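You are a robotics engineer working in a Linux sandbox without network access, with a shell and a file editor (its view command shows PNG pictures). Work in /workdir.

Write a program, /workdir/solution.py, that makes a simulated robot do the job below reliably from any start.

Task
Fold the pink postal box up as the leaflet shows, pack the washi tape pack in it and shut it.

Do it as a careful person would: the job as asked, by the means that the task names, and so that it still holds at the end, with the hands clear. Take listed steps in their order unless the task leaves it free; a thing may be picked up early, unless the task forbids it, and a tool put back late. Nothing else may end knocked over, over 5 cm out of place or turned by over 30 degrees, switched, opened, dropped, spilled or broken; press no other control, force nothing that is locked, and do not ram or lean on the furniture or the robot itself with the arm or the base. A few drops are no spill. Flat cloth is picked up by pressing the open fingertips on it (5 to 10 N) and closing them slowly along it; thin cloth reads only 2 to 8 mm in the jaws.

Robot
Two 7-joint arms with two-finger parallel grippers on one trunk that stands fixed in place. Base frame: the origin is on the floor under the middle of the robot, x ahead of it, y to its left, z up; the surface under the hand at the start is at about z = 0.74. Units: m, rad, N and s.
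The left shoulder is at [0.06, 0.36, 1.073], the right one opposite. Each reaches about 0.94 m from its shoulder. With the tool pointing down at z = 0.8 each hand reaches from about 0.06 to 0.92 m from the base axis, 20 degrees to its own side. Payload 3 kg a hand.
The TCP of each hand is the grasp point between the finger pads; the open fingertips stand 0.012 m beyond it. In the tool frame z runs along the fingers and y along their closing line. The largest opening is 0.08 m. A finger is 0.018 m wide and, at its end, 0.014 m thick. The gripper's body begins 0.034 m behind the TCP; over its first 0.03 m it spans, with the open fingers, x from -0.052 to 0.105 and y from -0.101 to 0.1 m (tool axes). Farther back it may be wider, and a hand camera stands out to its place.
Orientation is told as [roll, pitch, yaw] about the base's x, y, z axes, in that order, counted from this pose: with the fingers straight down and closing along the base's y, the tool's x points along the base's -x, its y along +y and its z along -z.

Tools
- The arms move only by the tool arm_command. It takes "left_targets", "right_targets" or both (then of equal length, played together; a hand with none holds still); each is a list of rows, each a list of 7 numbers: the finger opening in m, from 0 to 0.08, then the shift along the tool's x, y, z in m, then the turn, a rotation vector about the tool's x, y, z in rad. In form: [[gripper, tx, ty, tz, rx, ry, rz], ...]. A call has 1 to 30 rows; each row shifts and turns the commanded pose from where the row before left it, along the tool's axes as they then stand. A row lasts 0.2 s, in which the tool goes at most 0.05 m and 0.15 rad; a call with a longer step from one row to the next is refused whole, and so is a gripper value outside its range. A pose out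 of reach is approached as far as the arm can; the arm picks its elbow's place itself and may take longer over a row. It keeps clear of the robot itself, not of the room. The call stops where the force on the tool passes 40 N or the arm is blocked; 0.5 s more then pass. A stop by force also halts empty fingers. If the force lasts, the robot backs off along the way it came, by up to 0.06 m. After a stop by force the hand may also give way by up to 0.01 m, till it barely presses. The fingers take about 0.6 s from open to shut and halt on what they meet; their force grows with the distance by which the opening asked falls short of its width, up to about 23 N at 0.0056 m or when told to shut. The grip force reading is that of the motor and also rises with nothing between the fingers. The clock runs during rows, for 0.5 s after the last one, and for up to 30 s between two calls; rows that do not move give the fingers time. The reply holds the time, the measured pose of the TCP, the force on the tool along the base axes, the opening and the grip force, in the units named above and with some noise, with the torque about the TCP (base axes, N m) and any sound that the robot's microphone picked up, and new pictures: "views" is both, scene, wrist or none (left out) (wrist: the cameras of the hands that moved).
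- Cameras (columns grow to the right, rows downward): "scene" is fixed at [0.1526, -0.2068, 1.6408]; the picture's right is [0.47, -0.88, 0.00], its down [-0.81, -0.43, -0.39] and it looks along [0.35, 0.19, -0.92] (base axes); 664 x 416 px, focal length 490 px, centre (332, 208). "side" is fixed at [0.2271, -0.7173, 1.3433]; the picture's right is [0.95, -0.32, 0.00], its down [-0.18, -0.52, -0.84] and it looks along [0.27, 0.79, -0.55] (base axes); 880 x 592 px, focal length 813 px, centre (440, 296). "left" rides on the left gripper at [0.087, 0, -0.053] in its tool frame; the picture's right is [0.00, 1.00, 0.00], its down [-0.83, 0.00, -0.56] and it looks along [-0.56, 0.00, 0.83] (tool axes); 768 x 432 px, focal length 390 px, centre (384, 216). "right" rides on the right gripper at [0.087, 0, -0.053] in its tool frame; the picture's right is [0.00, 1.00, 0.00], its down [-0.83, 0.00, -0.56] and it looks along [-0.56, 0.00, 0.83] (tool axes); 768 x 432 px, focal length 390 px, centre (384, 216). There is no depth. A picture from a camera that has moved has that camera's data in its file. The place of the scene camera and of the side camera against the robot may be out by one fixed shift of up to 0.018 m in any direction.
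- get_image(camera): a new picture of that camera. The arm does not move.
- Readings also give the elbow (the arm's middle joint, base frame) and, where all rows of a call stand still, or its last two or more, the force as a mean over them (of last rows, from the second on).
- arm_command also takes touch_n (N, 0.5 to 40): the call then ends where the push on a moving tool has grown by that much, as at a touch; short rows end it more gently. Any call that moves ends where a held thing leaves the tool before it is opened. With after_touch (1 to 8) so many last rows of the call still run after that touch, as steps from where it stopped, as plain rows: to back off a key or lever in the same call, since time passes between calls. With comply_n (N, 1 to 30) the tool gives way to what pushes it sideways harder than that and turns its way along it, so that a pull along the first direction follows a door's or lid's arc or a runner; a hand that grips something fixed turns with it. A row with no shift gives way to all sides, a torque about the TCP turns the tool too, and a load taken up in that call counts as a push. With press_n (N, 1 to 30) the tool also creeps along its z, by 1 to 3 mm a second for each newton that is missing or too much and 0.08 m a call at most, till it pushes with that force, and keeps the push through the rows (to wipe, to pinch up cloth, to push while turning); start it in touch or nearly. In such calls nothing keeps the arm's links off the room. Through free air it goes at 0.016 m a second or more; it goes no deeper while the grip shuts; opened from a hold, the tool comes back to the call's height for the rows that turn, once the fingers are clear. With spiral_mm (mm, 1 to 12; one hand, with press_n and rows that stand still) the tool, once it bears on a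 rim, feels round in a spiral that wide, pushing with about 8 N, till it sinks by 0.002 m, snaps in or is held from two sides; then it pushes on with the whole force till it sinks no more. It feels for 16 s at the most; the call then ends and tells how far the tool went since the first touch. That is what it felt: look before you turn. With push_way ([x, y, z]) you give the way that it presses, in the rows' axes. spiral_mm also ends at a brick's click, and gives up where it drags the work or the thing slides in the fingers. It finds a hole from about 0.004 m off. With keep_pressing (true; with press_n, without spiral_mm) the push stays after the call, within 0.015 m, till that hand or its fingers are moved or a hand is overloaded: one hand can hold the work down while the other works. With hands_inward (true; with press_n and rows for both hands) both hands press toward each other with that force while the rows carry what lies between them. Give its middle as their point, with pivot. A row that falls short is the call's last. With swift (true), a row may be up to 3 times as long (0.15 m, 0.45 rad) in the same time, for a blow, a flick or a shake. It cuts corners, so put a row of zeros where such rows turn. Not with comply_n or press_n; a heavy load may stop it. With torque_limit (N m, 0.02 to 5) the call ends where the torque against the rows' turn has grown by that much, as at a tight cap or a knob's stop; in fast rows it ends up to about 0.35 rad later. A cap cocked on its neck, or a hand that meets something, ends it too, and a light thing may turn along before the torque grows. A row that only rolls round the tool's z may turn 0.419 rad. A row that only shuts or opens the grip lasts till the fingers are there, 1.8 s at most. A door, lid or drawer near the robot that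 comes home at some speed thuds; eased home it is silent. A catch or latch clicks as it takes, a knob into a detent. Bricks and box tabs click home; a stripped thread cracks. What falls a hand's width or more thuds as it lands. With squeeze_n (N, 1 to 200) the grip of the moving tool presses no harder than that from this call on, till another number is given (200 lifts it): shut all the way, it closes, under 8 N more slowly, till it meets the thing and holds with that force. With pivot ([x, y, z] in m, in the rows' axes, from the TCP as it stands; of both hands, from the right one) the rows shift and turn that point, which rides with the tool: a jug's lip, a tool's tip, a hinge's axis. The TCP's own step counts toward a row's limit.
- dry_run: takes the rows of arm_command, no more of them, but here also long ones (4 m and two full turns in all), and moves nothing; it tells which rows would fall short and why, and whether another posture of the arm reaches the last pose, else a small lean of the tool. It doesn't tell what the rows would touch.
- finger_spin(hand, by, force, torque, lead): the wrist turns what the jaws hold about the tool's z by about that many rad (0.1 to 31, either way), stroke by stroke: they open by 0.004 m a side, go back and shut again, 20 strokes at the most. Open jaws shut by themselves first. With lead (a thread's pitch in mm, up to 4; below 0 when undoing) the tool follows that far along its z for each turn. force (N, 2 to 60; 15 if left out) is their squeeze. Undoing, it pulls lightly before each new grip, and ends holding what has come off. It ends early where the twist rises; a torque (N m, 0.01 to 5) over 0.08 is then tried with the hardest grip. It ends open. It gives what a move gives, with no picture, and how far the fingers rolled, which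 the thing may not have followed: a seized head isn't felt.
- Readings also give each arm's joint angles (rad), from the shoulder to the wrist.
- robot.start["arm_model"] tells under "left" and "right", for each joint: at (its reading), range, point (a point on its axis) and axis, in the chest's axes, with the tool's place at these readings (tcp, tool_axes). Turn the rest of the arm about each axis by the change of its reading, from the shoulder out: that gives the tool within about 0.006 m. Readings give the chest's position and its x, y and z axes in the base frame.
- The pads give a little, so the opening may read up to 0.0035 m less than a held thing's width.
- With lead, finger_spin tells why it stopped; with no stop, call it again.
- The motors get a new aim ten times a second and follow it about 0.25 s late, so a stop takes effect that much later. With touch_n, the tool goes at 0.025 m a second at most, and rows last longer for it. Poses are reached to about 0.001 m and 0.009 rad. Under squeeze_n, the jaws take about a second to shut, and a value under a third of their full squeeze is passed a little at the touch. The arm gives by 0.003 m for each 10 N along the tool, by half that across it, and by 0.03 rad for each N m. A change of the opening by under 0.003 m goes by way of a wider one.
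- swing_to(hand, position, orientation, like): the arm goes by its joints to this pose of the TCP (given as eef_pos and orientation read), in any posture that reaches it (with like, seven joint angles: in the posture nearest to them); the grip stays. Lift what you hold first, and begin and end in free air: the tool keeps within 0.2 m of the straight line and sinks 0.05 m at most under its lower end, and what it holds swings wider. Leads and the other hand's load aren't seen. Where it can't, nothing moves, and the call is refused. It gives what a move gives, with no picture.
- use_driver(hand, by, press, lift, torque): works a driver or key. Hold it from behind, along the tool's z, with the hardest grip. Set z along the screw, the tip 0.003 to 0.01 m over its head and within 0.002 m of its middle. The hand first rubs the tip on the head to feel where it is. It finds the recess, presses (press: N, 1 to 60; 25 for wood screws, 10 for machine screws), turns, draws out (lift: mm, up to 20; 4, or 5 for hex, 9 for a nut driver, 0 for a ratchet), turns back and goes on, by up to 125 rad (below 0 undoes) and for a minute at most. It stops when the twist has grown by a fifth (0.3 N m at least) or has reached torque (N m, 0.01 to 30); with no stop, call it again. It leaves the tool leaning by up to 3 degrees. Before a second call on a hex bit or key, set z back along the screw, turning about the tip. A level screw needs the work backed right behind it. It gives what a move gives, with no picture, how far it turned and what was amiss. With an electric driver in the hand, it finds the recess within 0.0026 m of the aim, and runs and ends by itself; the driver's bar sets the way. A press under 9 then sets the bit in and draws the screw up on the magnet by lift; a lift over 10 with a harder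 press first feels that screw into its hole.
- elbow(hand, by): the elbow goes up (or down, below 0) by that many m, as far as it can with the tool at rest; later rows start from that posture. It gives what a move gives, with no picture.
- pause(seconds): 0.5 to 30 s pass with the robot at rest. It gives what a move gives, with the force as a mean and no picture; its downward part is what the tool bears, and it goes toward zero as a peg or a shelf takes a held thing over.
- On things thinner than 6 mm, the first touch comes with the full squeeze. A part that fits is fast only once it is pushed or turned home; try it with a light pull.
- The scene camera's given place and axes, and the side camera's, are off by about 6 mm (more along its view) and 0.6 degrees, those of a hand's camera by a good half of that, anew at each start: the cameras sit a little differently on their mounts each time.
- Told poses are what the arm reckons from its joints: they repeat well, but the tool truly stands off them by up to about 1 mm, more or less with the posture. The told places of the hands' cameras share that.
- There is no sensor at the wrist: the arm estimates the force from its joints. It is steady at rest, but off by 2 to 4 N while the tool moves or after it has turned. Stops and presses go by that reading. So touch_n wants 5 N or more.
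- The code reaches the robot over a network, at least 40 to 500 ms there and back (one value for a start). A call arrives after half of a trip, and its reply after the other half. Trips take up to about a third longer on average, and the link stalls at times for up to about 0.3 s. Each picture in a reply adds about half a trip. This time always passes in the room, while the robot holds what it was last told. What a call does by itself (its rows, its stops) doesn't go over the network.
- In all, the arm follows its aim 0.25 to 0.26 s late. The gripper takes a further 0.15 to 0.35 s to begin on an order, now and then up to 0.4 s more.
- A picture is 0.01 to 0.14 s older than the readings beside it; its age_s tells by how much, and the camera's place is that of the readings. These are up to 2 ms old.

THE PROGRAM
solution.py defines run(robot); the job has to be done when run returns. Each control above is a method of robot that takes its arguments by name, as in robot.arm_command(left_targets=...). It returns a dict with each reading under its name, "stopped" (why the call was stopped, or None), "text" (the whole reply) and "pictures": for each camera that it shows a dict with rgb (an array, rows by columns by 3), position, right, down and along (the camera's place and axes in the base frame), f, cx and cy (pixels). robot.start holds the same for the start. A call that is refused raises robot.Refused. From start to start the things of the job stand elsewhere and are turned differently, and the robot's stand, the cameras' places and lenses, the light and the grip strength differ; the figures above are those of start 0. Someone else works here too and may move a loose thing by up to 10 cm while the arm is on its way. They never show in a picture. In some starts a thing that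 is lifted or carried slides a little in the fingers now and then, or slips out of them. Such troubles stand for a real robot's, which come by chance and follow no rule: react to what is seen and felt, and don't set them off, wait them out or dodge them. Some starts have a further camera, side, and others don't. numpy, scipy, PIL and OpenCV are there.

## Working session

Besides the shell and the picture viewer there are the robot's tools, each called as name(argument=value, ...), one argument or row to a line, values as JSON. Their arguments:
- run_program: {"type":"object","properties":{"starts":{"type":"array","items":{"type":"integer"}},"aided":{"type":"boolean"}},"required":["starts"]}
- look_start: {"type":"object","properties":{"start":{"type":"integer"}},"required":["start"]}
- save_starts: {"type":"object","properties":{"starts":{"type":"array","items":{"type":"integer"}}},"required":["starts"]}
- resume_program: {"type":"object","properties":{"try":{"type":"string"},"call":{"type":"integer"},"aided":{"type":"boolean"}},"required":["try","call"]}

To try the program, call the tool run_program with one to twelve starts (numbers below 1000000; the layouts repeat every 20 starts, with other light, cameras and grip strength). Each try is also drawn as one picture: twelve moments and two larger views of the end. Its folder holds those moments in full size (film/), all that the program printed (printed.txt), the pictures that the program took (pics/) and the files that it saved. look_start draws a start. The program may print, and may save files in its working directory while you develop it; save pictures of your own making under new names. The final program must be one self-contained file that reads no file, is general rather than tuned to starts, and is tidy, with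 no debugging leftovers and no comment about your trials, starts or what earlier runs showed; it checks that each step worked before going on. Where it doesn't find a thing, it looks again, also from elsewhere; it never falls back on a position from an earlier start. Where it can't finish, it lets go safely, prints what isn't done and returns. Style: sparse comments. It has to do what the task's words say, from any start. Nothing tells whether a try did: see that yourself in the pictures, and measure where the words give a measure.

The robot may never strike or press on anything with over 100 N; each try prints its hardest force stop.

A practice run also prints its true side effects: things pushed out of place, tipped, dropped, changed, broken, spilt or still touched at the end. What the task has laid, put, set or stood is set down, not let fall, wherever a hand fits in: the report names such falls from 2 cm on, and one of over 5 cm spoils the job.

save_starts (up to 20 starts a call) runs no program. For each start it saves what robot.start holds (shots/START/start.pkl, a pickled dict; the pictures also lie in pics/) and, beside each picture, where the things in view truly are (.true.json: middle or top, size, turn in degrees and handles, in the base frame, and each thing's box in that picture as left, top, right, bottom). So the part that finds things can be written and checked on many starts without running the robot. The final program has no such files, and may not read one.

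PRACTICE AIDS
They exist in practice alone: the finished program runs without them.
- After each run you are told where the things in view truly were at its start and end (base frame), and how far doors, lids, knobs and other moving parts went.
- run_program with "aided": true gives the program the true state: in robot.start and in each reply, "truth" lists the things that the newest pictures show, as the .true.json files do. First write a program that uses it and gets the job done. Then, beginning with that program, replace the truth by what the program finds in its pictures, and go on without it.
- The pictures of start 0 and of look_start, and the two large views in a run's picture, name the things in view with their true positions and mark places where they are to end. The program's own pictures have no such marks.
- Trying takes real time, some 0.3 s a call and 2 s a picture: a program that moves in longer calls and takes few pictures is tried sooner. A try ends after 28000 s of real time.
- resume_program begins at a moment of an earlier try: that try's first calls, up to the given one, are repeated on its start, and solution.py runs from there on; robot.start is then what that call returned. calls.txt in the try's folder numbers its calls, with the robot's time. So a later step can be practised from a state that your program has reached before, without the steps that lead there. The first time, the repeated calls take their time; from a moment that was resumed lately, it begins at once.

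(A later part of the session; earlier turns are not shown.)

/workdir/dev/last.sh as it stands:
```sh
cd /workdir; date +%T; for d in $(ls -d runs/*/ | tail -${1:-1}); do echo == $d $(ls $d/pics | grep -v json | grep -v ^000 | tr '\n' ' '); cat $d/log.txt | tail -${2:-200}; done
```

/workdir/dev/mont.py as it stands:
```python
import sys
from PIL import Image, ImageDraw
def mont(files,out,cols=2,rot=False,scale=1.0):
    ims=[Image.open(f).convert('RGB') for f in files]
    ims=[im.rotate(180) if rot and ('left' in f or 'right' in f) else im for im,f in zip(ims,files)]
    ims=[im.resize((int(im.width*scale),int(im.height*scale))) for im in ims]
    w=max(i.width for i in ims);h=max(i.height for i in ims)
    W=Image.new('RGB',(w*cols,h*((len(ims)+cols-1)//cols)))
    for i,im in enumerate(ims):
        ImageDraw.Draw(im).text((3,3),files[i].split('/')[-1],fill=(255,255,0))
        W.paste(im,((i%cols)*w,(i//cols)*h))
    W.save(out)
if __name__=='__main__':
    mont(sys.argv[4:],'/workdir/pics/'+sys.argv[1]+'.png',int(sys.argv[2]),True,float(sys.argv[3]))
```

resume_program(
  try="027_start16",
  call=45,
  aided=true,
)

```text
start 16: the program ran to its end; ended at 143 s after 34 calls; force stops 4, the hardest at 64 N; side effects: post box front is still touched; picture: runs/029_start16/film.png
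truly, at the start (base frame, m): pink postal box middle [0.359, -0.101, 0.741], turned -94.0 degrees; washi tape pack middle [0.578, 0.098, 0.75], turned 55.0 degrees; pink postal box inside top [0.363, -0.101, 0.742], turned -94.0 degrees; pink postal box right back ear middle [0.427, -0.218, 0.741], turned to 0.0 degrees (shut 90.0, open 0.0); pink postal box right lid wing middle [0.507, -0.212, 0.741], turned to 0.0 degrees (shut 90.0, open 0.0); leaflet middle [0.784, -0.115, 0.873], turned -90.0 degrees; pink postal box right inner wall middle [0.347, -0.267, 0.741], turned to 0.0 degrees (shut 90.0, open 0.0); pink postal box right wall top middle [0.349, -0.242, 0.741], turned to 0.0 degrees (shut 90.0, open 0.0); letter peg middle [0.475, -0.5, 0.767], turned -90.0 degrees; pink postal box left lid wing middle [0.522, -0.013, 0.741], turned to 0.0 degrees (shut 90.0, open 0.0); pink postal box right outer wall middle [0.351, -0.215, 0.741], turned to 0.0 degrees (shut 90.0, open 0.0); letter peg middle [0.42, -0.5, 0.767], turned -90.0 degrees; letter peg middle [0.53, -0.5, 0.767], turned -90.0 degrees; letter rack middle [0.475, -0.5, 0.75], turned -90.0 degrees; pink postal box lid middle [0.513, -0.112, 0.741], turned to -0.0 degrees (shut 90.0, open 0.0); pink postal box back wall middle [0.437, -0.106, 0.741], turned to -0.0 degrees (shut 90.0, open 0.0)
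truly, at the end (base frame, m): pink postal box middle [0.415, -0.101, 0.741], turned -95.0 degrees; washi tape pack middle [0.578, 0.098, 0.75], turned 55.0 degrees; pink postal box inside top [0.419, -0.101, 0.742], turned -95.0 degrees; pink postal box left front ear middle [0.369, 0.015, 0.763], turned to -3.9 degrees (shut 90.0, open 0.0); pink postal box right inner wall middle [0.405, -0.21, 0.803], turned to 55.7 degrees (shut 90.0, open 0.0); pink postal box front wall middle [0.361, -0.096, 0.765], turned to 88.9 degrees (shut 90.0, open 0.0); pink postal box left outer wall middle [0.424, 0.014, 0.741], turned to 0.8 degrees (shut 90.0, open 0.0); pink postal box right wall top middle [0.404, -0.222, 0.781], turned to 16.1 degrees (shut 90.0, open 0.0); pink postal box left wall top middle [0.427, 0.04, 0.742], turned to 1.3 degrees (shut 90.0, open 0.0); pink postal box right outer wall middle [0.405, -0.206, 0.76], turned to 51.8 degrees (shut 90.0, open 0.0); pink postal box right front ear middle [0.345, -0.206, 0.763], turned to -16.0 degrees (shut 90.0, open 0.0); pink postal box right back ear middle [0.452, -0.202, 0.771], turned to 67.0 degrees (shut 90.0, open 0.0); pink postal box left inner wall middle [0.429, 0.066, 0.743], turned to 1.3 degrees (shut 90.0, open 0.0); pink postal box left back ear middle [0.488, 0.005, 0.761], turned to 1.4 degrees (shut 90.0, open 0.0); pink postal box back wall middle [0.479, -0.106, 0.762], turned to 61.1 degrees (shut 90.0, open 0.0); pink postal box right lid wing middle [0.536, -0.212, 0.788], turned to -1.2 degrees (shut 90.0, open 0.0)
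truly, parts that move: pink postal box right back ear turns from 90 (shut) to 0 (open) degrees: 0 at the start, 0 to 96.2 on the way, 67 at the end; pink postal box right lid wing turns from 90 (shut) to 0 (open) degrees: 0 at the start, -1.3 to 1.3 on the way, -1.2 at the end; pink postal box right inner wall turns from 90 (shut) to 0 (open) degrees: 0 at the start, 0 to 104.2 on the way, 55.7 at the end; pink postal box right wall top turns from 90 (shut) to 0 (open) degrees: 0 at the start, 0 to 40 on the way, 16.1 at the end; pink postal box left lid wing turns from 90 (shut) to 0 (open) degrees: 0 at the start, 0 to 0 on the way, 0 at the end; pink postal box right outer wall turns from 90 (shut) to 0 (open) degrees: 0 at the start, -3.4 to 90.5 on the way, 51.8 at the end; pink postal box lid turns from 90 (shut) to 0 (open) degrees: -0 at the start, -56.6 to -0 on the way, -55.1 at the end; pink postal box back wall turns from 90 (shut) to 0 (open) degrees: -0 at the start, -0 to 93 on the way, 61.1 at the end
```

```bash
cd /workdir && sh dev/last.sh; d=$(ls -d runs/*/ | tail -1); python dev/mont.py m 3 0.6 $(ls $d/pics/*side.png | tail -6)
```

```text
01:15:47
== runs/029_start16/ 063_scene.png 075_side.png 081_side.png 090_side.png 095_side.png 099_side.png 103_side.png
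[2:93] let go l[-28 -54 31] e[-0.1 -0.1 -0 ] F[-1 -2 -1] g39.8 |box[-1 -1 1] 0/0 F=86 B=65 lfe=-4 rfe=-5 lid=-51
swing left 96 [-0.2  0.4  1.   2.7 -0.4  0.  -0.5] [ 0.  0. -0. -0. -0. -0.  0.] 
[6:99] grab l[-62 -53 28] e[-0.2 0.3 0.2] F[1 -1 -0] g1.9 |box[0 0 1] 0/0 F=90
swing right 104 [-1.   0.4  1.1  2.6 -0.7  0.5  0.8] [ 0. -0. -0.  0.  0. -0. -0.] 
[10:107] rbe r[154 25 15] e[0 0 0] F[0 -0 1] g68.7 |box[-7 -4 5] 0/2 B=93 rbe=60 lO=2 rO=-3 !!stopped in row 11 (right hand): the force on the tool passed its limit at 47 N (the readings are from after the stop); the command
[13:113] off r[157 24 75] e[0.8 -0.1 0.2] F[-1 0 -0] g69.9 |box[-7 -3 5] 0/2 B=63 rbe=64
[15:116] rfe r[173 -71 60] e[0 0 0] F[-1 -0 0] g69.9 |box[-7 -3 5] 0/2 lid=-56 !!right hand out of reach, approached as far as the arm can: row 1 (row 1: the arm would meet the robot's body; short by 0.013 m and
[18:122] off r[164 -64 54] e[0 0 0] F[-0 -1 -0] g69.9 |box[-7 -3 5] 0/2 !!right hand out of reach, approached as far as the arm can: row 1 (row 1: joint 4 at its end (1 is at the shoulder); short by 0.018 !!stopped in row 2 (right hand): the arm was blocked (arm near the robot's body); the commanded pose is now the measured one
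[19:126] rolled l[-67 -53 45] e[0.1 0.4 -0.2] F[-0 -1 -1] g1.9 r[226 -20 63] e[-0.2 1.1 0.2] F[1 -1 -0] g0.0 |box[-0 0 29] 0/11 F=88 lT=5 lI=4
[20:128] under r[190 -21 18] e[0.3 1.3 0.5] F[1 -0 -2] g0.0 |box[-0 0 29] 0/11
[21:130] down l[-62 -53 30] e[0 0.4 1.8] F[-2 -2 4] g1.9 r[175 -21 20] e[0.3 1 0.7] F[1 -0 -2] g0.0 |box[2 0 6] 0/3 F=90 rfe=-8 lT=2 lI=1 rO=21 rT=11 rI=10
[22:132] half r[121 -22 59] e[0.5 0.4 1.1] F[3 -2 0] g0.0 |box[1 0 5] 0/3 B=58 rfe=-17 rbe=77 rO=69 rT=6 rI=4
[24:134] raised r[104 -21 78] e[0.6 1.3 0.9] F[1 -1 -0] g0.0 |box[1 0 6] 0/3 rfe=-23 rbe=86 rO=84 rT=8 rI=7
[25:135] bent r[66 -21 67] e[0.2 1 1 ] F[2 -1 1] g0.0 |box[-0 1 4] 0/2 rfe=-27 rbe=96 rO=90 rT=40 rI=30
[26:137] opened r[80 -21 59] e[0.4 1.2 1.3] F[-2 -1 1] g36.6 |box[-0 0 2] 0/1 rbe=91 rO=87 rT=38 rI=43
[28:139] straddle r[78 -18 45] e[0 0 0] F[-2 1 5] g36.6 |box[-3 2 1] 0/0 B=60 rO=89 rT=12 rI=94 !!stopped in row 6 (right hand): the force on the tool passed its limit at 55 N (the readings are from after the stop); the commande
[29:140] closing r[75 -18 42] e[0 0 0] F[-5 2 10] g29.2 |box[-2 2 1] 0/0 rfe=-32 rO=90 rT=9 rI=104 !!stopped in row 3 (right hand): the force on the tool passed its limit at 64 N (the readings are from after the stop); the commande
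[30:141] squeezed r[78 -16 42] e[0 0 0] F[-0 1 6] g45.7 |box[-2 2 1] 0/0 rfe=-28 rI=100 !!stopped in row 2 (right hand): the force on the tool passed its limit at 44 N (the readings are from after the stop); the commande
[32:142] open r[76 -16 42] e[-2 0.1 0.5] F[-7 -1 9] g32.3 |box[0 2 1] 0/0 rfe=-34
[33:143] off r[78 -17 108] e[0.5 -0.4 -2 ] F[-1 0 0] g29.8 |box[-1 2 1] 0/0 rfe=-16 rbe=67 rO=52 rT=16 rI=56
```

```bash
cd /workdir; ls; ls dev runs; cat dev/geo.py
```

```text
dev
pics
runs
shots
solution.py
start0
dev:
arms.py
base0.py
base1.py
base2.py
base3.py
e12.py
e13.py
e14.py
e15.py
e16.py
e17.py
e18.py
e19.py
e20.py
e23.py
e24.py
e28.py
geo.py
last.sh
mk.sh
mont.py
rect.py
s3.py
sim.py
steps.py
t1.py

runs:
002_start0
003_start1
004_start1
005_start1
006_start1
007_start10
008_start10
009_start10
010_start10
011_start10
012_start10
013_start1
014_start0
015_start10
016_start10
017_start0
018_start10
019_start10
020_start16
021_start16
022_start16
023_start16
024_start16
025_start16
026_start16
027_start16
028_start16
029_start16
import numpy as np, cv2, json, pickle
from scipy.spatial.transform import Rotation as Rot
np.set_printoptions(suppress=True, precision=1, linewidth=200)
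L, R = 'left', 'right'
X, Y, Z = np.eye(3)
TIP = 12.2
def cos(a): return np.cos(np.radians(a))
def sin(a): return np.sin(np.radians(a))
def atan(y, x): return np.degrees(np.arctan2(y, x))
def frame(p=(0, 0, 0), axes=np.eye(3)):
    m = np.eye(4); m[:3, :3] = axes; m[:3, 3] = p
    return m
def shift(x=0, y=0, z=0): return frame((x, y, z))
def turn(axis, deg, about=(0, 0, 0)):
    r = Rot.from_rotvec(np.multiply(axis, np.radians(deg))).as_matrix()
    return frame(about - r @ about, r)
def put(m, pts): return np.asarray(pts, float) @ m[:3, :3].T + m[:3, 3]
inv = np.linalg.inv
def tool(p, camera, lean=0, toward=0, at=(0, 0, 0)):
    m = turn((-sin(toward), cos(toward), 0), lean) @ turn(Z, camera) @ np.diag([1., -1, -1, 1])
    return frame(p) @ m @ frame(np.negative(at))
def blank():
    P = {'base': (None, None, None, [(-90.7, -53.5), (90.7, -53.5), (90.7, 53.5), (-90.7, 53.5)]),
         'F': ('base', (0, -53.5, 1), -X, [(-88.4, -53.5), (-88.4, -100.5), (88.4, -100.5), (88.4, -53.5)]),
         'B': ('base', (0, 53.5, 1), X, [(-88.4, 53.5), (88.4, 53.5), (88.4, 101.4), (-88.4, 101.4)]),
         'lid': ('B', (0, 101.4, 1), X, [(-82.5, 101.4), (82.5, 101.4), (82.5, 206), (-82.5, 206)]),
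         'tk': ('lid', (0, 206, 1), X, [(-78, 206), (78, 206), (78, 228), (72, 242), (58, 248), (-58, 248), (-72, 242), (-78, 228)])}
    for s, k in ((-1, 'l'), (1, 'r')):
        for name, parent, u, pts in (
                ('fe', 'F', 88.4, [(88.4, -56), (88.4, -99), (112, -97), (137, -82), (137, -56)]),
                ('be', 'B', 88.4, [(88.4, 56), (137, 56), (137, 82), (112, 97), (88.4, 99)]),
                ('O', 'base', 90.7, [(90.7, -53.5), (138.8, -53.5), (138.8, 53.5), (90.7, 53.5)]),
                ('T', k + 'O', 138.8, [(138.8, -52), (143.6, -52), (143.6, 52), (138.8, 52)]),
                ('I', k + 'T', 143.6, [(143.6, -51), (188.5, -48), (188.5, 48), (143.6, 51)]),
                ('w', 'lid', 82.5, [(82.5, 103), (92.5, 107.4), (102.5, 116.4), (112.5, 129.4), (122, 148), (122, 187), (82.5, 200)])):
            P[k + name] = (parent, (s * u, 0, 1), -s * Y, [(s * a, b) for a, b in pts][::s])
    return P
PANELS = blank()
def panel(name, ang):
    parent, at, axis, _ = PANELS[name]
    return np.eye(4) if parent is None else panel(parent, ang) @ turn(axis, ang.get(name, 0), at)
def rv(m): return Rot.from_matrix(m[:3, :3]).as_rotvec()
class Chain:
    def __init__(s, m, chest):
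        s.zero = np.array(m['at']); s.limits = np.array(m['range']).T
        s.points = put(chest, np.array(m['point']) * 1000)
        axes = np.array(m['axis']) @ chest[:3, :3].T
        s.axes = axes / np.linalg.norm(axes, axis=1)[:, None]
        s.tcp = chest @ frame(np.array(m['tcp']) * 1000, Rot.from_matrix(np.transpose(m['tool_axes'])).as_matrix())
    def forward(s, q):
        m, points, axes = np.eye(4), [], []
        for p, a, r in zip(s.points, s.axes, Rot.from_rotvec(s.axes * (q - s.zero)[:, None]).as_matrix()):
            points.append(put(m, p)); axes.append(m[:3, :3] @ a)
            m = m @ frame(p - r @ p, r)
        return m @ s.tcp, np.array(points), np.array(axes)
    def solve(s, goal, out=110):
        side = np.sign(s.points[0, 1]); n = side * np.cross(Z, put(goal, (0, 0, -210)) - s.points[0]); n /= np.linalg.norm(n)
        for q7 in (-.8, -2.8, 1.2):
            q = np.array([-.5, .3, 1., 2.3, -.4, .9, q7])
            for it in range(80):
                m, p, a = s.forward(q)
                w = .1 * (it < 60)
                e = np.r_[goal[:3, 3] - m[:3, 3], 300 * rv(goal @ inv(m)), w * (out - n @ (p[3] - p[0]))]
                J = np.c_[np.cross(a, m[:3, 3] - p), 300 * a, w * (np.cross(a, p[3] - p) @ n) * (np.arange(7) < 3)]
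                if np.abs(e).max() < .3: return q
                q = np.clip(q + np.clip(np.linalg.solve(J @ J.T + 30 * np.eye(7), J @ e), -.3, .3), s.limits[0] + .05, s.limits[1] - .05)
        return None
```

```bash
cd /workdir; cat dev/base3.py dev/s3.py dev/e28.py dev/mk.sh dev/last.sh
```

```text
ARM={'left': {'at': [0.28833, 0.42289, 0.06091, 1.71775, -0.02705, 1.00025, 0.35989], 'range': [[-2.86234, 2.86234], [-1.72788, 1.72788], [-2.86234, 2.86234], [0.10472, 3.03687], [-2.86234, 2.86234], [-0.57596, 3.12414], [-3.64774, 2.07694]], 'point': [[0.06, 0.36, 0.0], [0.06, 0.36, 0.0], [0.1843, 0.3231, 0.2882], [0.2549, 0.297, 0.2544], [0.6001, 0.1697, 0.1169], [0.6001, 0.1697, 0.1169], [0.6826, 0.1386, 0.01]], 'axis': [[0.0, 0.0, -1.0], [0.2843, 0.9587, 0.0], [-0.3935, 0.1167, -0.9119], [0.337, 0.9412, -0.025], [-0.7885, 0.2966, 0.5388], [0.3508, 0.9364, -0.0022], [-0.0006, 0.0026, 1.0]], 'slides': [False, False, False, False, False, False, False], 'tcp': [0.6827, 0.1383, -0.09], 'tool_axes': [[-1.0, -0.0014, -0.0006], [-0.0014, 1.0, -0.0026], [0.0006, -0.0026, -1.0]]}, 'right': {'at': [0.03613, -0.39043, 0.08203, 2.57384, 0.0377, 0.95539, 0.08988], 'range': [[-2.86234, 2.86234], [-1.72788, 1.72788], [-2.86234, 2.86234], [0.10472, 3.03687], [-2.86234, 2.86234], [-0.57596, 3.12414], [-3.64774, 2.07694]], 'point': [[0.06, -0.36, 0.0], [0.06, -0.36, 0.0], [-0.0602, -0.3643, 0.2922], [0.0156, -0.3548, 0.3235], [0.3752, -0.3192, 0.1698], [0.3752, -0.3192, 0.1698], [0.4631, -0.3113, 0.063]], 'axis': [[0.0, 0.0, 1.0], [-0.0361, 0.9993, 0.0], [-0.3803, -0.0137, 0.9248], [-0.1117, 0.9933, -0.0312], [0.8143, 0.0735, -0.5758], [-0.0901, 0.9959, -0.0003], [0.0018, -0.0002, -1.0]], 'slides': [False, False, False, False, False, False, False], 'tcp': [0.4633, -0.3113, -0.037], 'tool_axes':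 [[-1.0, -0.0003, -0.0018], [-0.0003, 1.0, -0.0002], [0.0018, -0.0002, -1.0]]}}
SHORT = {'front wall':'F','back wall':'B','left front ear':'lfe','left back ear':'lbe','right front ear':'rfe','right back ear':'rbe',
 'left outer wall':'lO','left wall top':'lT','left inner wall':'lI','right outer wall':'rO','right wall top':'rT','right inner wall':'rI',
 'lid':'lid','left lid wing':'lw','right lid wing':'rw','tuck flap':'tk'}
NOISE=np.diag([.6]*3+[.004]*3)**2
TCP=shift(z=-TIP)
class Bot:
    def __init__(s, robot):
        s.r = robot; s.last = robot.start; s.aim={}; s.g={}; s.C={}
        s.box=np.eye(4); s.T={}; s.ang={}; s.shown={}; s.notes={}; s.jf=open('joints.txt','w')
        s.logf=open('log.txt','w'); s.n=0
        if 'left_eef_pos' not in s.last: s.last=robot.pause(seconds=.5)
        for h in (L,R):
            s.sync(h); w=s.last[h+'_grip_width']*1000; s.g[h]=0 if s.last[h+'_finger_force']>4 else min(80,max(0,w))
        s.truth(robot.start)
    def log(s,*a): print(*a,file=s.logf,flush=True)
    def read(s,h): return frame(np.array(s.last[h+'_eef_pos'])*1000,Rot.from_euler('xyz',s.last[h+'_orientation']).as_matrix()@np.diag([-1.,1,-1]))
    def sync(s,h): s.aim[h]=s.read(h); s.C[h]=NOISE.copy()
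    def at(s,h): return inv(s.box)@s.aim[h]@inv(TCP)
    def real(s,h): return inv(s.box)@s.read(h)@inv(TCP)
    def filt(s,h,d,free):
        A=np.eye(6); A[:3,3:]=np.cross(d,np.eye(3))
        C=A@s.C[h]@A.T+NOISE*.01
        if free:
            m=s.read(h); e=np.r_[m[:3,3]-s.aim[h][:3,3],rv(m@inv(s.aim[h]))]
            if e@np.linalg.solve(C+NOISE,e)>40:
                s.log('  resync',h,e[:3],e[3:]*1000); s.sync(h); return
            K=C@inv(C+NOISE); d=K@e; C=C-K@C
            s.aim[h]=frame(s.aim[h][:3,3]+d[:3],Rot.from_rotvec(d[3:]).as_matrix()@s.aim[h][:3,:3])
        s.C[h]=C
    def truth(s,r):
        s.seen=[SHORT.get(t['name'][16:]) for t in r.get('truth') or []]
        for t in r.get('truth') or []:
            s.T[t['name']]=t
            k=SHORT.get(t['name'][16:])
            if k: s.ang[k]=t['now']
        s.ang.update(r.get('angles',{}))
        for k,v in r.get('notes',{}).items(): s.notes[k]=(min if k=='ARMGAP' else max)(v,s.notes.get(k,v))
        if 'left_joint angles' in r and 'notes' not in r: print(json.dumps([list(r[h+'_joint angles']) for h in (L,R)]),file=s.jf,flush=True)
    def locate(s):
        b=s.T['pink postal box']; s.box=shift(b['centre'][0]*1000,b['centre'][1]*1000,740)@turn(Z,b['yaw'])
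    def play(s,W,v=40,w=.14,tag='',free=False,**kw):
        W={h:[(x if isinstance(x,tuple) else (x,None)) for x in W[h]] for h in W}
        n=len(next(iter(W.values()))); P={h:[(s.aim[h],s.g[h])] for h in W}
        for i in range(n):
            to={h:s.box@W[h][i][0]@TCP for h in W}; d={h:inv(P[h][-1][0])@to[h] for h in W}
            m=int(np.ceil(max(1,*[max(np.linalg.norm(x[:3,3])/v,np.linalg.norm(rv(x))/w) for x in d.values()])))
            for h in W:
                a,g=P[h][-1]; g=g if W[h][i][1] is None else W[h][i][1]
                P[h]+=[(a@frame(d[h][:3,3]*k/m,Rot.from_rotvec(rv(d[h])*k/m).as_matrix()),g) for k in range(1,m+1)]
        for a in range(0,len(P[h])-1,30):
            rows={}
            for h in W:
                q=P[h][a:a+31]; st=[inv(x[0])@y[0] for x,y in zip(q,q[1:])]
                rows[h+'_targets']=[[float(x) for x in (y[1]/1000,*m[:3,3]/1000,*rv(m))] for m,y in zip(st,q[1:])]
            s.last=s.r.arm_command(**rows,**kw); s.n+=1
            was=dict(s.aim)
            for h in W: s.aim[h],s.g[h]=P[h][a:a+31][-1]
            s.truth(s.last)
            if s.last['stopped'] or 'out of reach' in s.last['text']:
                for h in (L,R) if 'limit' in s.last['text'] else W: s.sync(h)
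                tag=tag or 'stop'
                break
            for h in W: s.filt(h,(s.aim[h]-was[h])[:3,3],free is True or free==h)
            if 'sound' in s.last['text']: s.report('sound',list(W))
        if tag: s.report(tag,list(W))
        return s.last
    def go(s,h,*poses,g=None,**kw):
        poses=list(poses)
        if g is not None: poses[0]=(poses[0],g)
        return s.play({h:poses},**kw)
    def swing(s,h,pose,out=110):
        m=s.box@pose@TCP; q=Chain(ARM[h],shift(z=1072.8)).solve(m,out)
        if q is None: s.log('no posture',h); return s.go(h,pose,free=True)
        try: s.last=s.r.swing_to(hand=h,position=[float(x) for x in m[:3,3]/1000],orientation=[float(x) for x in Rot.from_matrix(m[:3,:3]@np.diag([-1.,1,-1])).as_euler('xyz')],like=[float(x) for x in q])
        except s.r.Refused as e: s.log('refused',str(e)[:200]); return s.go(h,pose,free=True)
        s.n+=1; s.sync(h); s.truth(s.last)
        s.log('swing',h,round(s.last['t']),q,np.array(s.last[h+'_joint angles'])-q,s.last['stopped'] or '')
    def grip(s,h,g,**kw): return s.go(h,s.at(h),g=g,**kw)
    def report(s,tag,hs=()):
        r=s.last; o=f"[{s.n}:{r['t']:.0f}] {tag}"
        for h in hs:
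            o+=f" {h[0]}{s.real(h)[:3,3].round()} e{(s.real(h)-s.at(h))[:3,3]} F{(s.box[:3,:3].T@r[h+'_force']).round()} g{r[h+'_grip_width']*1000:.1f}"
        b=s.T.get('pink postal box')
        if b: o+=f" |box{put(inv(s.box),np.array(b['centre'])*1000).round()} {b['yaw']-atan(s.box[1,0],s.box[0,0]):.0f}/{b['tilt']}"
        for k in SHORT.values():
            a=s.ang.get(k,0)
            if abs(a-s.shown.get(k,0))>=1.5: o+=f' {k}={a:.0f}'; s.shown[k]=a
        known=("stops so far",'t:','left_','right_','chest','left joints allow','right joints allow')
        o+=''.join(' !!'+l[:130] for l in r['text'].split('\n') if not l.startswith(known))
        if s.notes: o+=' {'+' '.join(f'{k}={v:.0f}' for k,v in s.notes.items())+'}'; s.notes={}
        s.log(' '.join(o.replace('. ',' ').replace('.]',']').replace('[ ','[').split()))
    def pause(s,t,tag='pause',hs=()):
        s.last=s.r.pause(seconds=t); s.n+=1; s.truth(s.last)
        if tag: s.report(tag,hs)
    def pic(s,*cams):
        for c in cams:
            r=s.r.get_image(camera=c); s.n+=1; s.truth(r)
        return r['pictures'][c]
def up(z): return shift(z=z)
def press(b,h,pose,n=16,tag='press'):
    b.go(h,up(3)@pose,free=True)
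    b.go(h,*[b.at(h)]*5,press_n=n,push_way=[float(x) for x in -b.aim[h][2,:3]],keep_pressing=True,tag=tag)
def lift(b,h,dz=30,**kw):
    b.go(h,up(dz)@b.at(h),**kw)
    b.C[h][:3,:3]+=np.eye(3)*100; b.filt(h,np.zeros(3),True)
XB=(-8.7,0,0); XC=(8.7,0,0)
def step_front(b):
    b.locate(); F=L; U=-40
    P=lambda v,z,u=U: tool((u,v,z),-90,3,90,XB)
    hold=tool((10,38,2),-90,38,90,XB)
    b.go(F,P(-50,200,-300),free=True,g=30)
    b.go(R,up(100)@hold,g=80,free=True)
    press(b,R,hold)
    b.go(F,P(-116,100,-200),P(-112,60),free=True)
    b.pic('left'); b.locate()
    def arc(a,r): return (-53.5-r*cos(a),r*sin(a)+.7)
    for k in range(3):
        c=1.1
        b.go(F,P(-107.5,4),P(-104.5,c),v=4)
        for d,gain in ((2.5,.8),(1,.8),(None,.5)):
            c+=np.clip(gain*(.6-put(b.real(F),XB)[2]),-.7,.7)
            if d: b.go(F,P(-100.5-d,c))
        b.go(F,*[P(v,c) for v in (-100,-98,-96.5)],*[P(*arc(a,42.5)) for a in (3,9,17,26,35,44,50)],tag='flick')
        b.go(F,P(-110,32),v=10,tag='back',free=True)
        b.locate()
        if b.ang['F']>10: break
    P=lambda v,z: tool((U,v,z),-90,18,-90,XB)
    b.go(F,P(-108,7),v=10)
    b.go(F,*[P(*arc(a,r)) for a,r in [(8,46),(14,42),(22,40),(32,39)]+[(a,38) for a in range(42,143,10)]+[(147,38)]*3],tag='over')
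    b.pause(10,hs=[F])
    b.go(F,*[P(*arc(a,38)) for a in range(132,60,-15)],P(-75,90),tag='front done',free=True)
    b.go(L,tool((-178,-50,130),-135),free=True)
    lift(b,R,70)
    b.go(R,tool((220,80,150),-45),free=True)
    b.pic('scene')
FH=(0,-53.5,1); BH=(0,53.5,1)
def grab_front(b,h,u,lean=0):
    s=1 if h==R else -1; az=90-90*s
    b.locate()
    g=tool((u,-53.5,28),az,lean,az)
    b.go(h,up(60)@g,g=40,free=True); b.swing(h,up(70)@g)
    b.go(h,g,free=True)
    b.grip(h,0,tag='grab')
    return g
def step_back(b):
    g=grab_front(b,L,-30,15)
    def fork(p,slope,out,m,gap): return frame(p)@turn(X,slope)@turn(Z,-out)@turn(X,m-90)@tool((0,0,0),0,at=(0,1-gap/2,0))
    def spot(H,gam,B=0,l=0,u=104): return put(up(H)@turn(X,gam,FH)@panel('lid',dict(B=B,lid=l)),(u,163,1))
    H=110; sl=-np.degrees(np.arcsin(H/301)); v=spot(H,sl)[1]
    b.play({R:[(fork((140,v,60),-15,90,54,70),70)],L:[up(H)@turn(X,sl/2,FH)@g]},free=R,tag='raised')
    b.go(R,fork((135,v,13),-15,90,54,70),fork((108,v,13),-15,90,54,70),v=10,tag='under')
    b.pic('side')
    ts=np.linspace(0,1,13)[1:]; H1=8; G=15
    def mid(t):
        h=H+(H1-H)*t
        return fork(spot(h,sl+(G-sl)*t,20*t,5*t)-Z*18*(1-t),55*t-15,90-65*t,54-50*t,70), up(h)@turn(X,sl/2*(1-t)+20*t,FH)@g
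    b.play({R:[mid(t)[0] for t in ts],L:[mid(t)[1] for t in ts]},tag='lifted')
    b.pic('side')
    def wing(B,l,gap=2,G=G): return fork(spot(H1,G,B,l),G+B+l,25,0,gap)
    b.go(R,*[(wing(20,5,k),k) for k in (55,40,25,12,5)],v=8,tag='closing')
    b.grip(R,0,tag='pinch')
    b.pic('side')
    Bs=np.linspace(30,147,14)
    b.go(R,*[wing(B,25-B) for B in Bs[:7]],tag='mid')
    b.go(R,*[wing(B,25-B) for B in Bs[7:]],tag='over')
    b.pic('side')
    b.pause(8,hs=[L,R])
    b.go(R,*[wing(B,np.interp(B,[88,147],[-68,-122])) for B in np.linspace(140,88,7)],tag='return')
    b.grip(R,60,tag='open')
    b.go(R,shift(100)@b.at(R),free=True)
    b.go(L,g,tag='down')
    b.go(R,tool((220,80,150),-45),free=True)
    b.pic('scene','side'); b.report('end')
def side_of(h): return (1,'r') if h==R else (-1,'l')
def step_ear(b,h,end,peak=155):
    s,k=side_of(h); e=1 if end=='b' else -1; wall='B' if e>0 else 'F'; G=70
    back=40*cos(min(90,b.ang[wall]))
    def P(du,dv,z=12): return tool((s*(88.4+du),e*(53.5-dv),z),-90,at=(0,s*(G/2+7),0))
    def A(phi,z=12):
        r=np.interp(phi,[0,90],[42,36]); return P(r*cos(phi),r*sin(phi),z)
    b.go(h,P(42,-17-back,75),g=G,free=True)
    if e>0: b.swing(h,P(42,-17-back,85))
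    b.go(h,P(42,-17-back,20),P(42,-10,13),*[A(a) for a in np.linspace(0,peak-20,11)],tag=k+end+'e')
    b.pic('side')
    b.pause(3,'')
    b.go(h,*[A(a) for a in np.linspace(peak-30,50,5)],A(50,75),tag='off',free=True)
def step_side(b,h,g,V=-22):
    s,k=side_of(h); o=L if h==R else R; az=90-90*s
    def P(u,z,lean,gap=0,v=V,c=13): return tool((s*u,v,z),-90,lean,az,(0,s*(gap/2+c),0)),gap
    roll=turn(Y,-s*8,(-s*188,0,0))
    b.play({o:[roll@g],h:[P(215,70,33)]},free=h,tag='rolled')
    b.go(h,P(205,24,32),P(179,24,32),v=12,tag='under')
    def low(a):
        hu,hz=279*cos(a)-188,279*sin(a); return P(hu+np.sqrt(97**2-(54-hz)**2)-7.5,26,32)
    rolls=(7,6,5,4,3,2,1,0)
    b.play({o:[turn(Y,-s*a,(-s*188,0,0))@g for a in rolls],h:[low(a) for a in rolls]},tag='down')
    b.go(h,*[P(90.7+97*cos(a)-7.5,97*sin(a)-28,32) for a in range(38,75,6)],tag='half')
    b.pic('side')
    b.go(h,P(103,71,29),P(97,77,25),P(91,82,21),tag='raised')
    b.go(h,*[P(88-40*sin(a),52+34*cos(a),20-a*.1) for a in range(10,61,10)],tag='bent')
    b.go(h,P(63,66,12,10,c=0),P(62,64,12,25,c=0),P(62,62,12,36,c=0),P(62,61,12,36,c=0),tag='opened')
    b.pic('side')
    b.go(h,*[P(62,z,l,36,c=0) for z,l in ((55,12),(48,12),(42,11),(36,9),(30,6),(24,3),(19,0))],tag='straddle')
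    b.go(h,*[P(93-gap,19,0,gap,c=0) for gap in (30,24,18,13,8)],tag='closing')
    b.go(h,P(88.3,19,0,0,c=0),P(88.3,19,0,0,c=0),tag='squeezed')
    b.pic('side')
    b.grip(h,30,tag='open')
    b.go(h,up(70)@b.at(h),free=True,tag='off')
def run(robot):
    b=Bot(robot)
    b.pic('scene'); b.locate()
    b.grip(L,40,tag='let go')
    g=grab_front(b,L,-62,22)
    b.go(L,up(5)@g,shift(0,50,5)@g,shift(0,50)@g,v=15); b.box=b.box@shift(0,50)
    step_ear(b,R,'b'); step_ear(b,R,'f')
    step_side(b,R,g)
    b.pic('side')
cd /workdir; cat dev/geo.py dev/base3.py dev/s3.py dev/$1.py > solution.py; python -c "import solution"
cd /workdir; date +%T; for d in $(ls -d runs/*/ | tail -${1:-1}); do echo == $d $(ls $d/pics | grep -v json | grep -v ^000 | tr '\n' ' '); cat $d/log.txt | tail -${2:-200}; done
```

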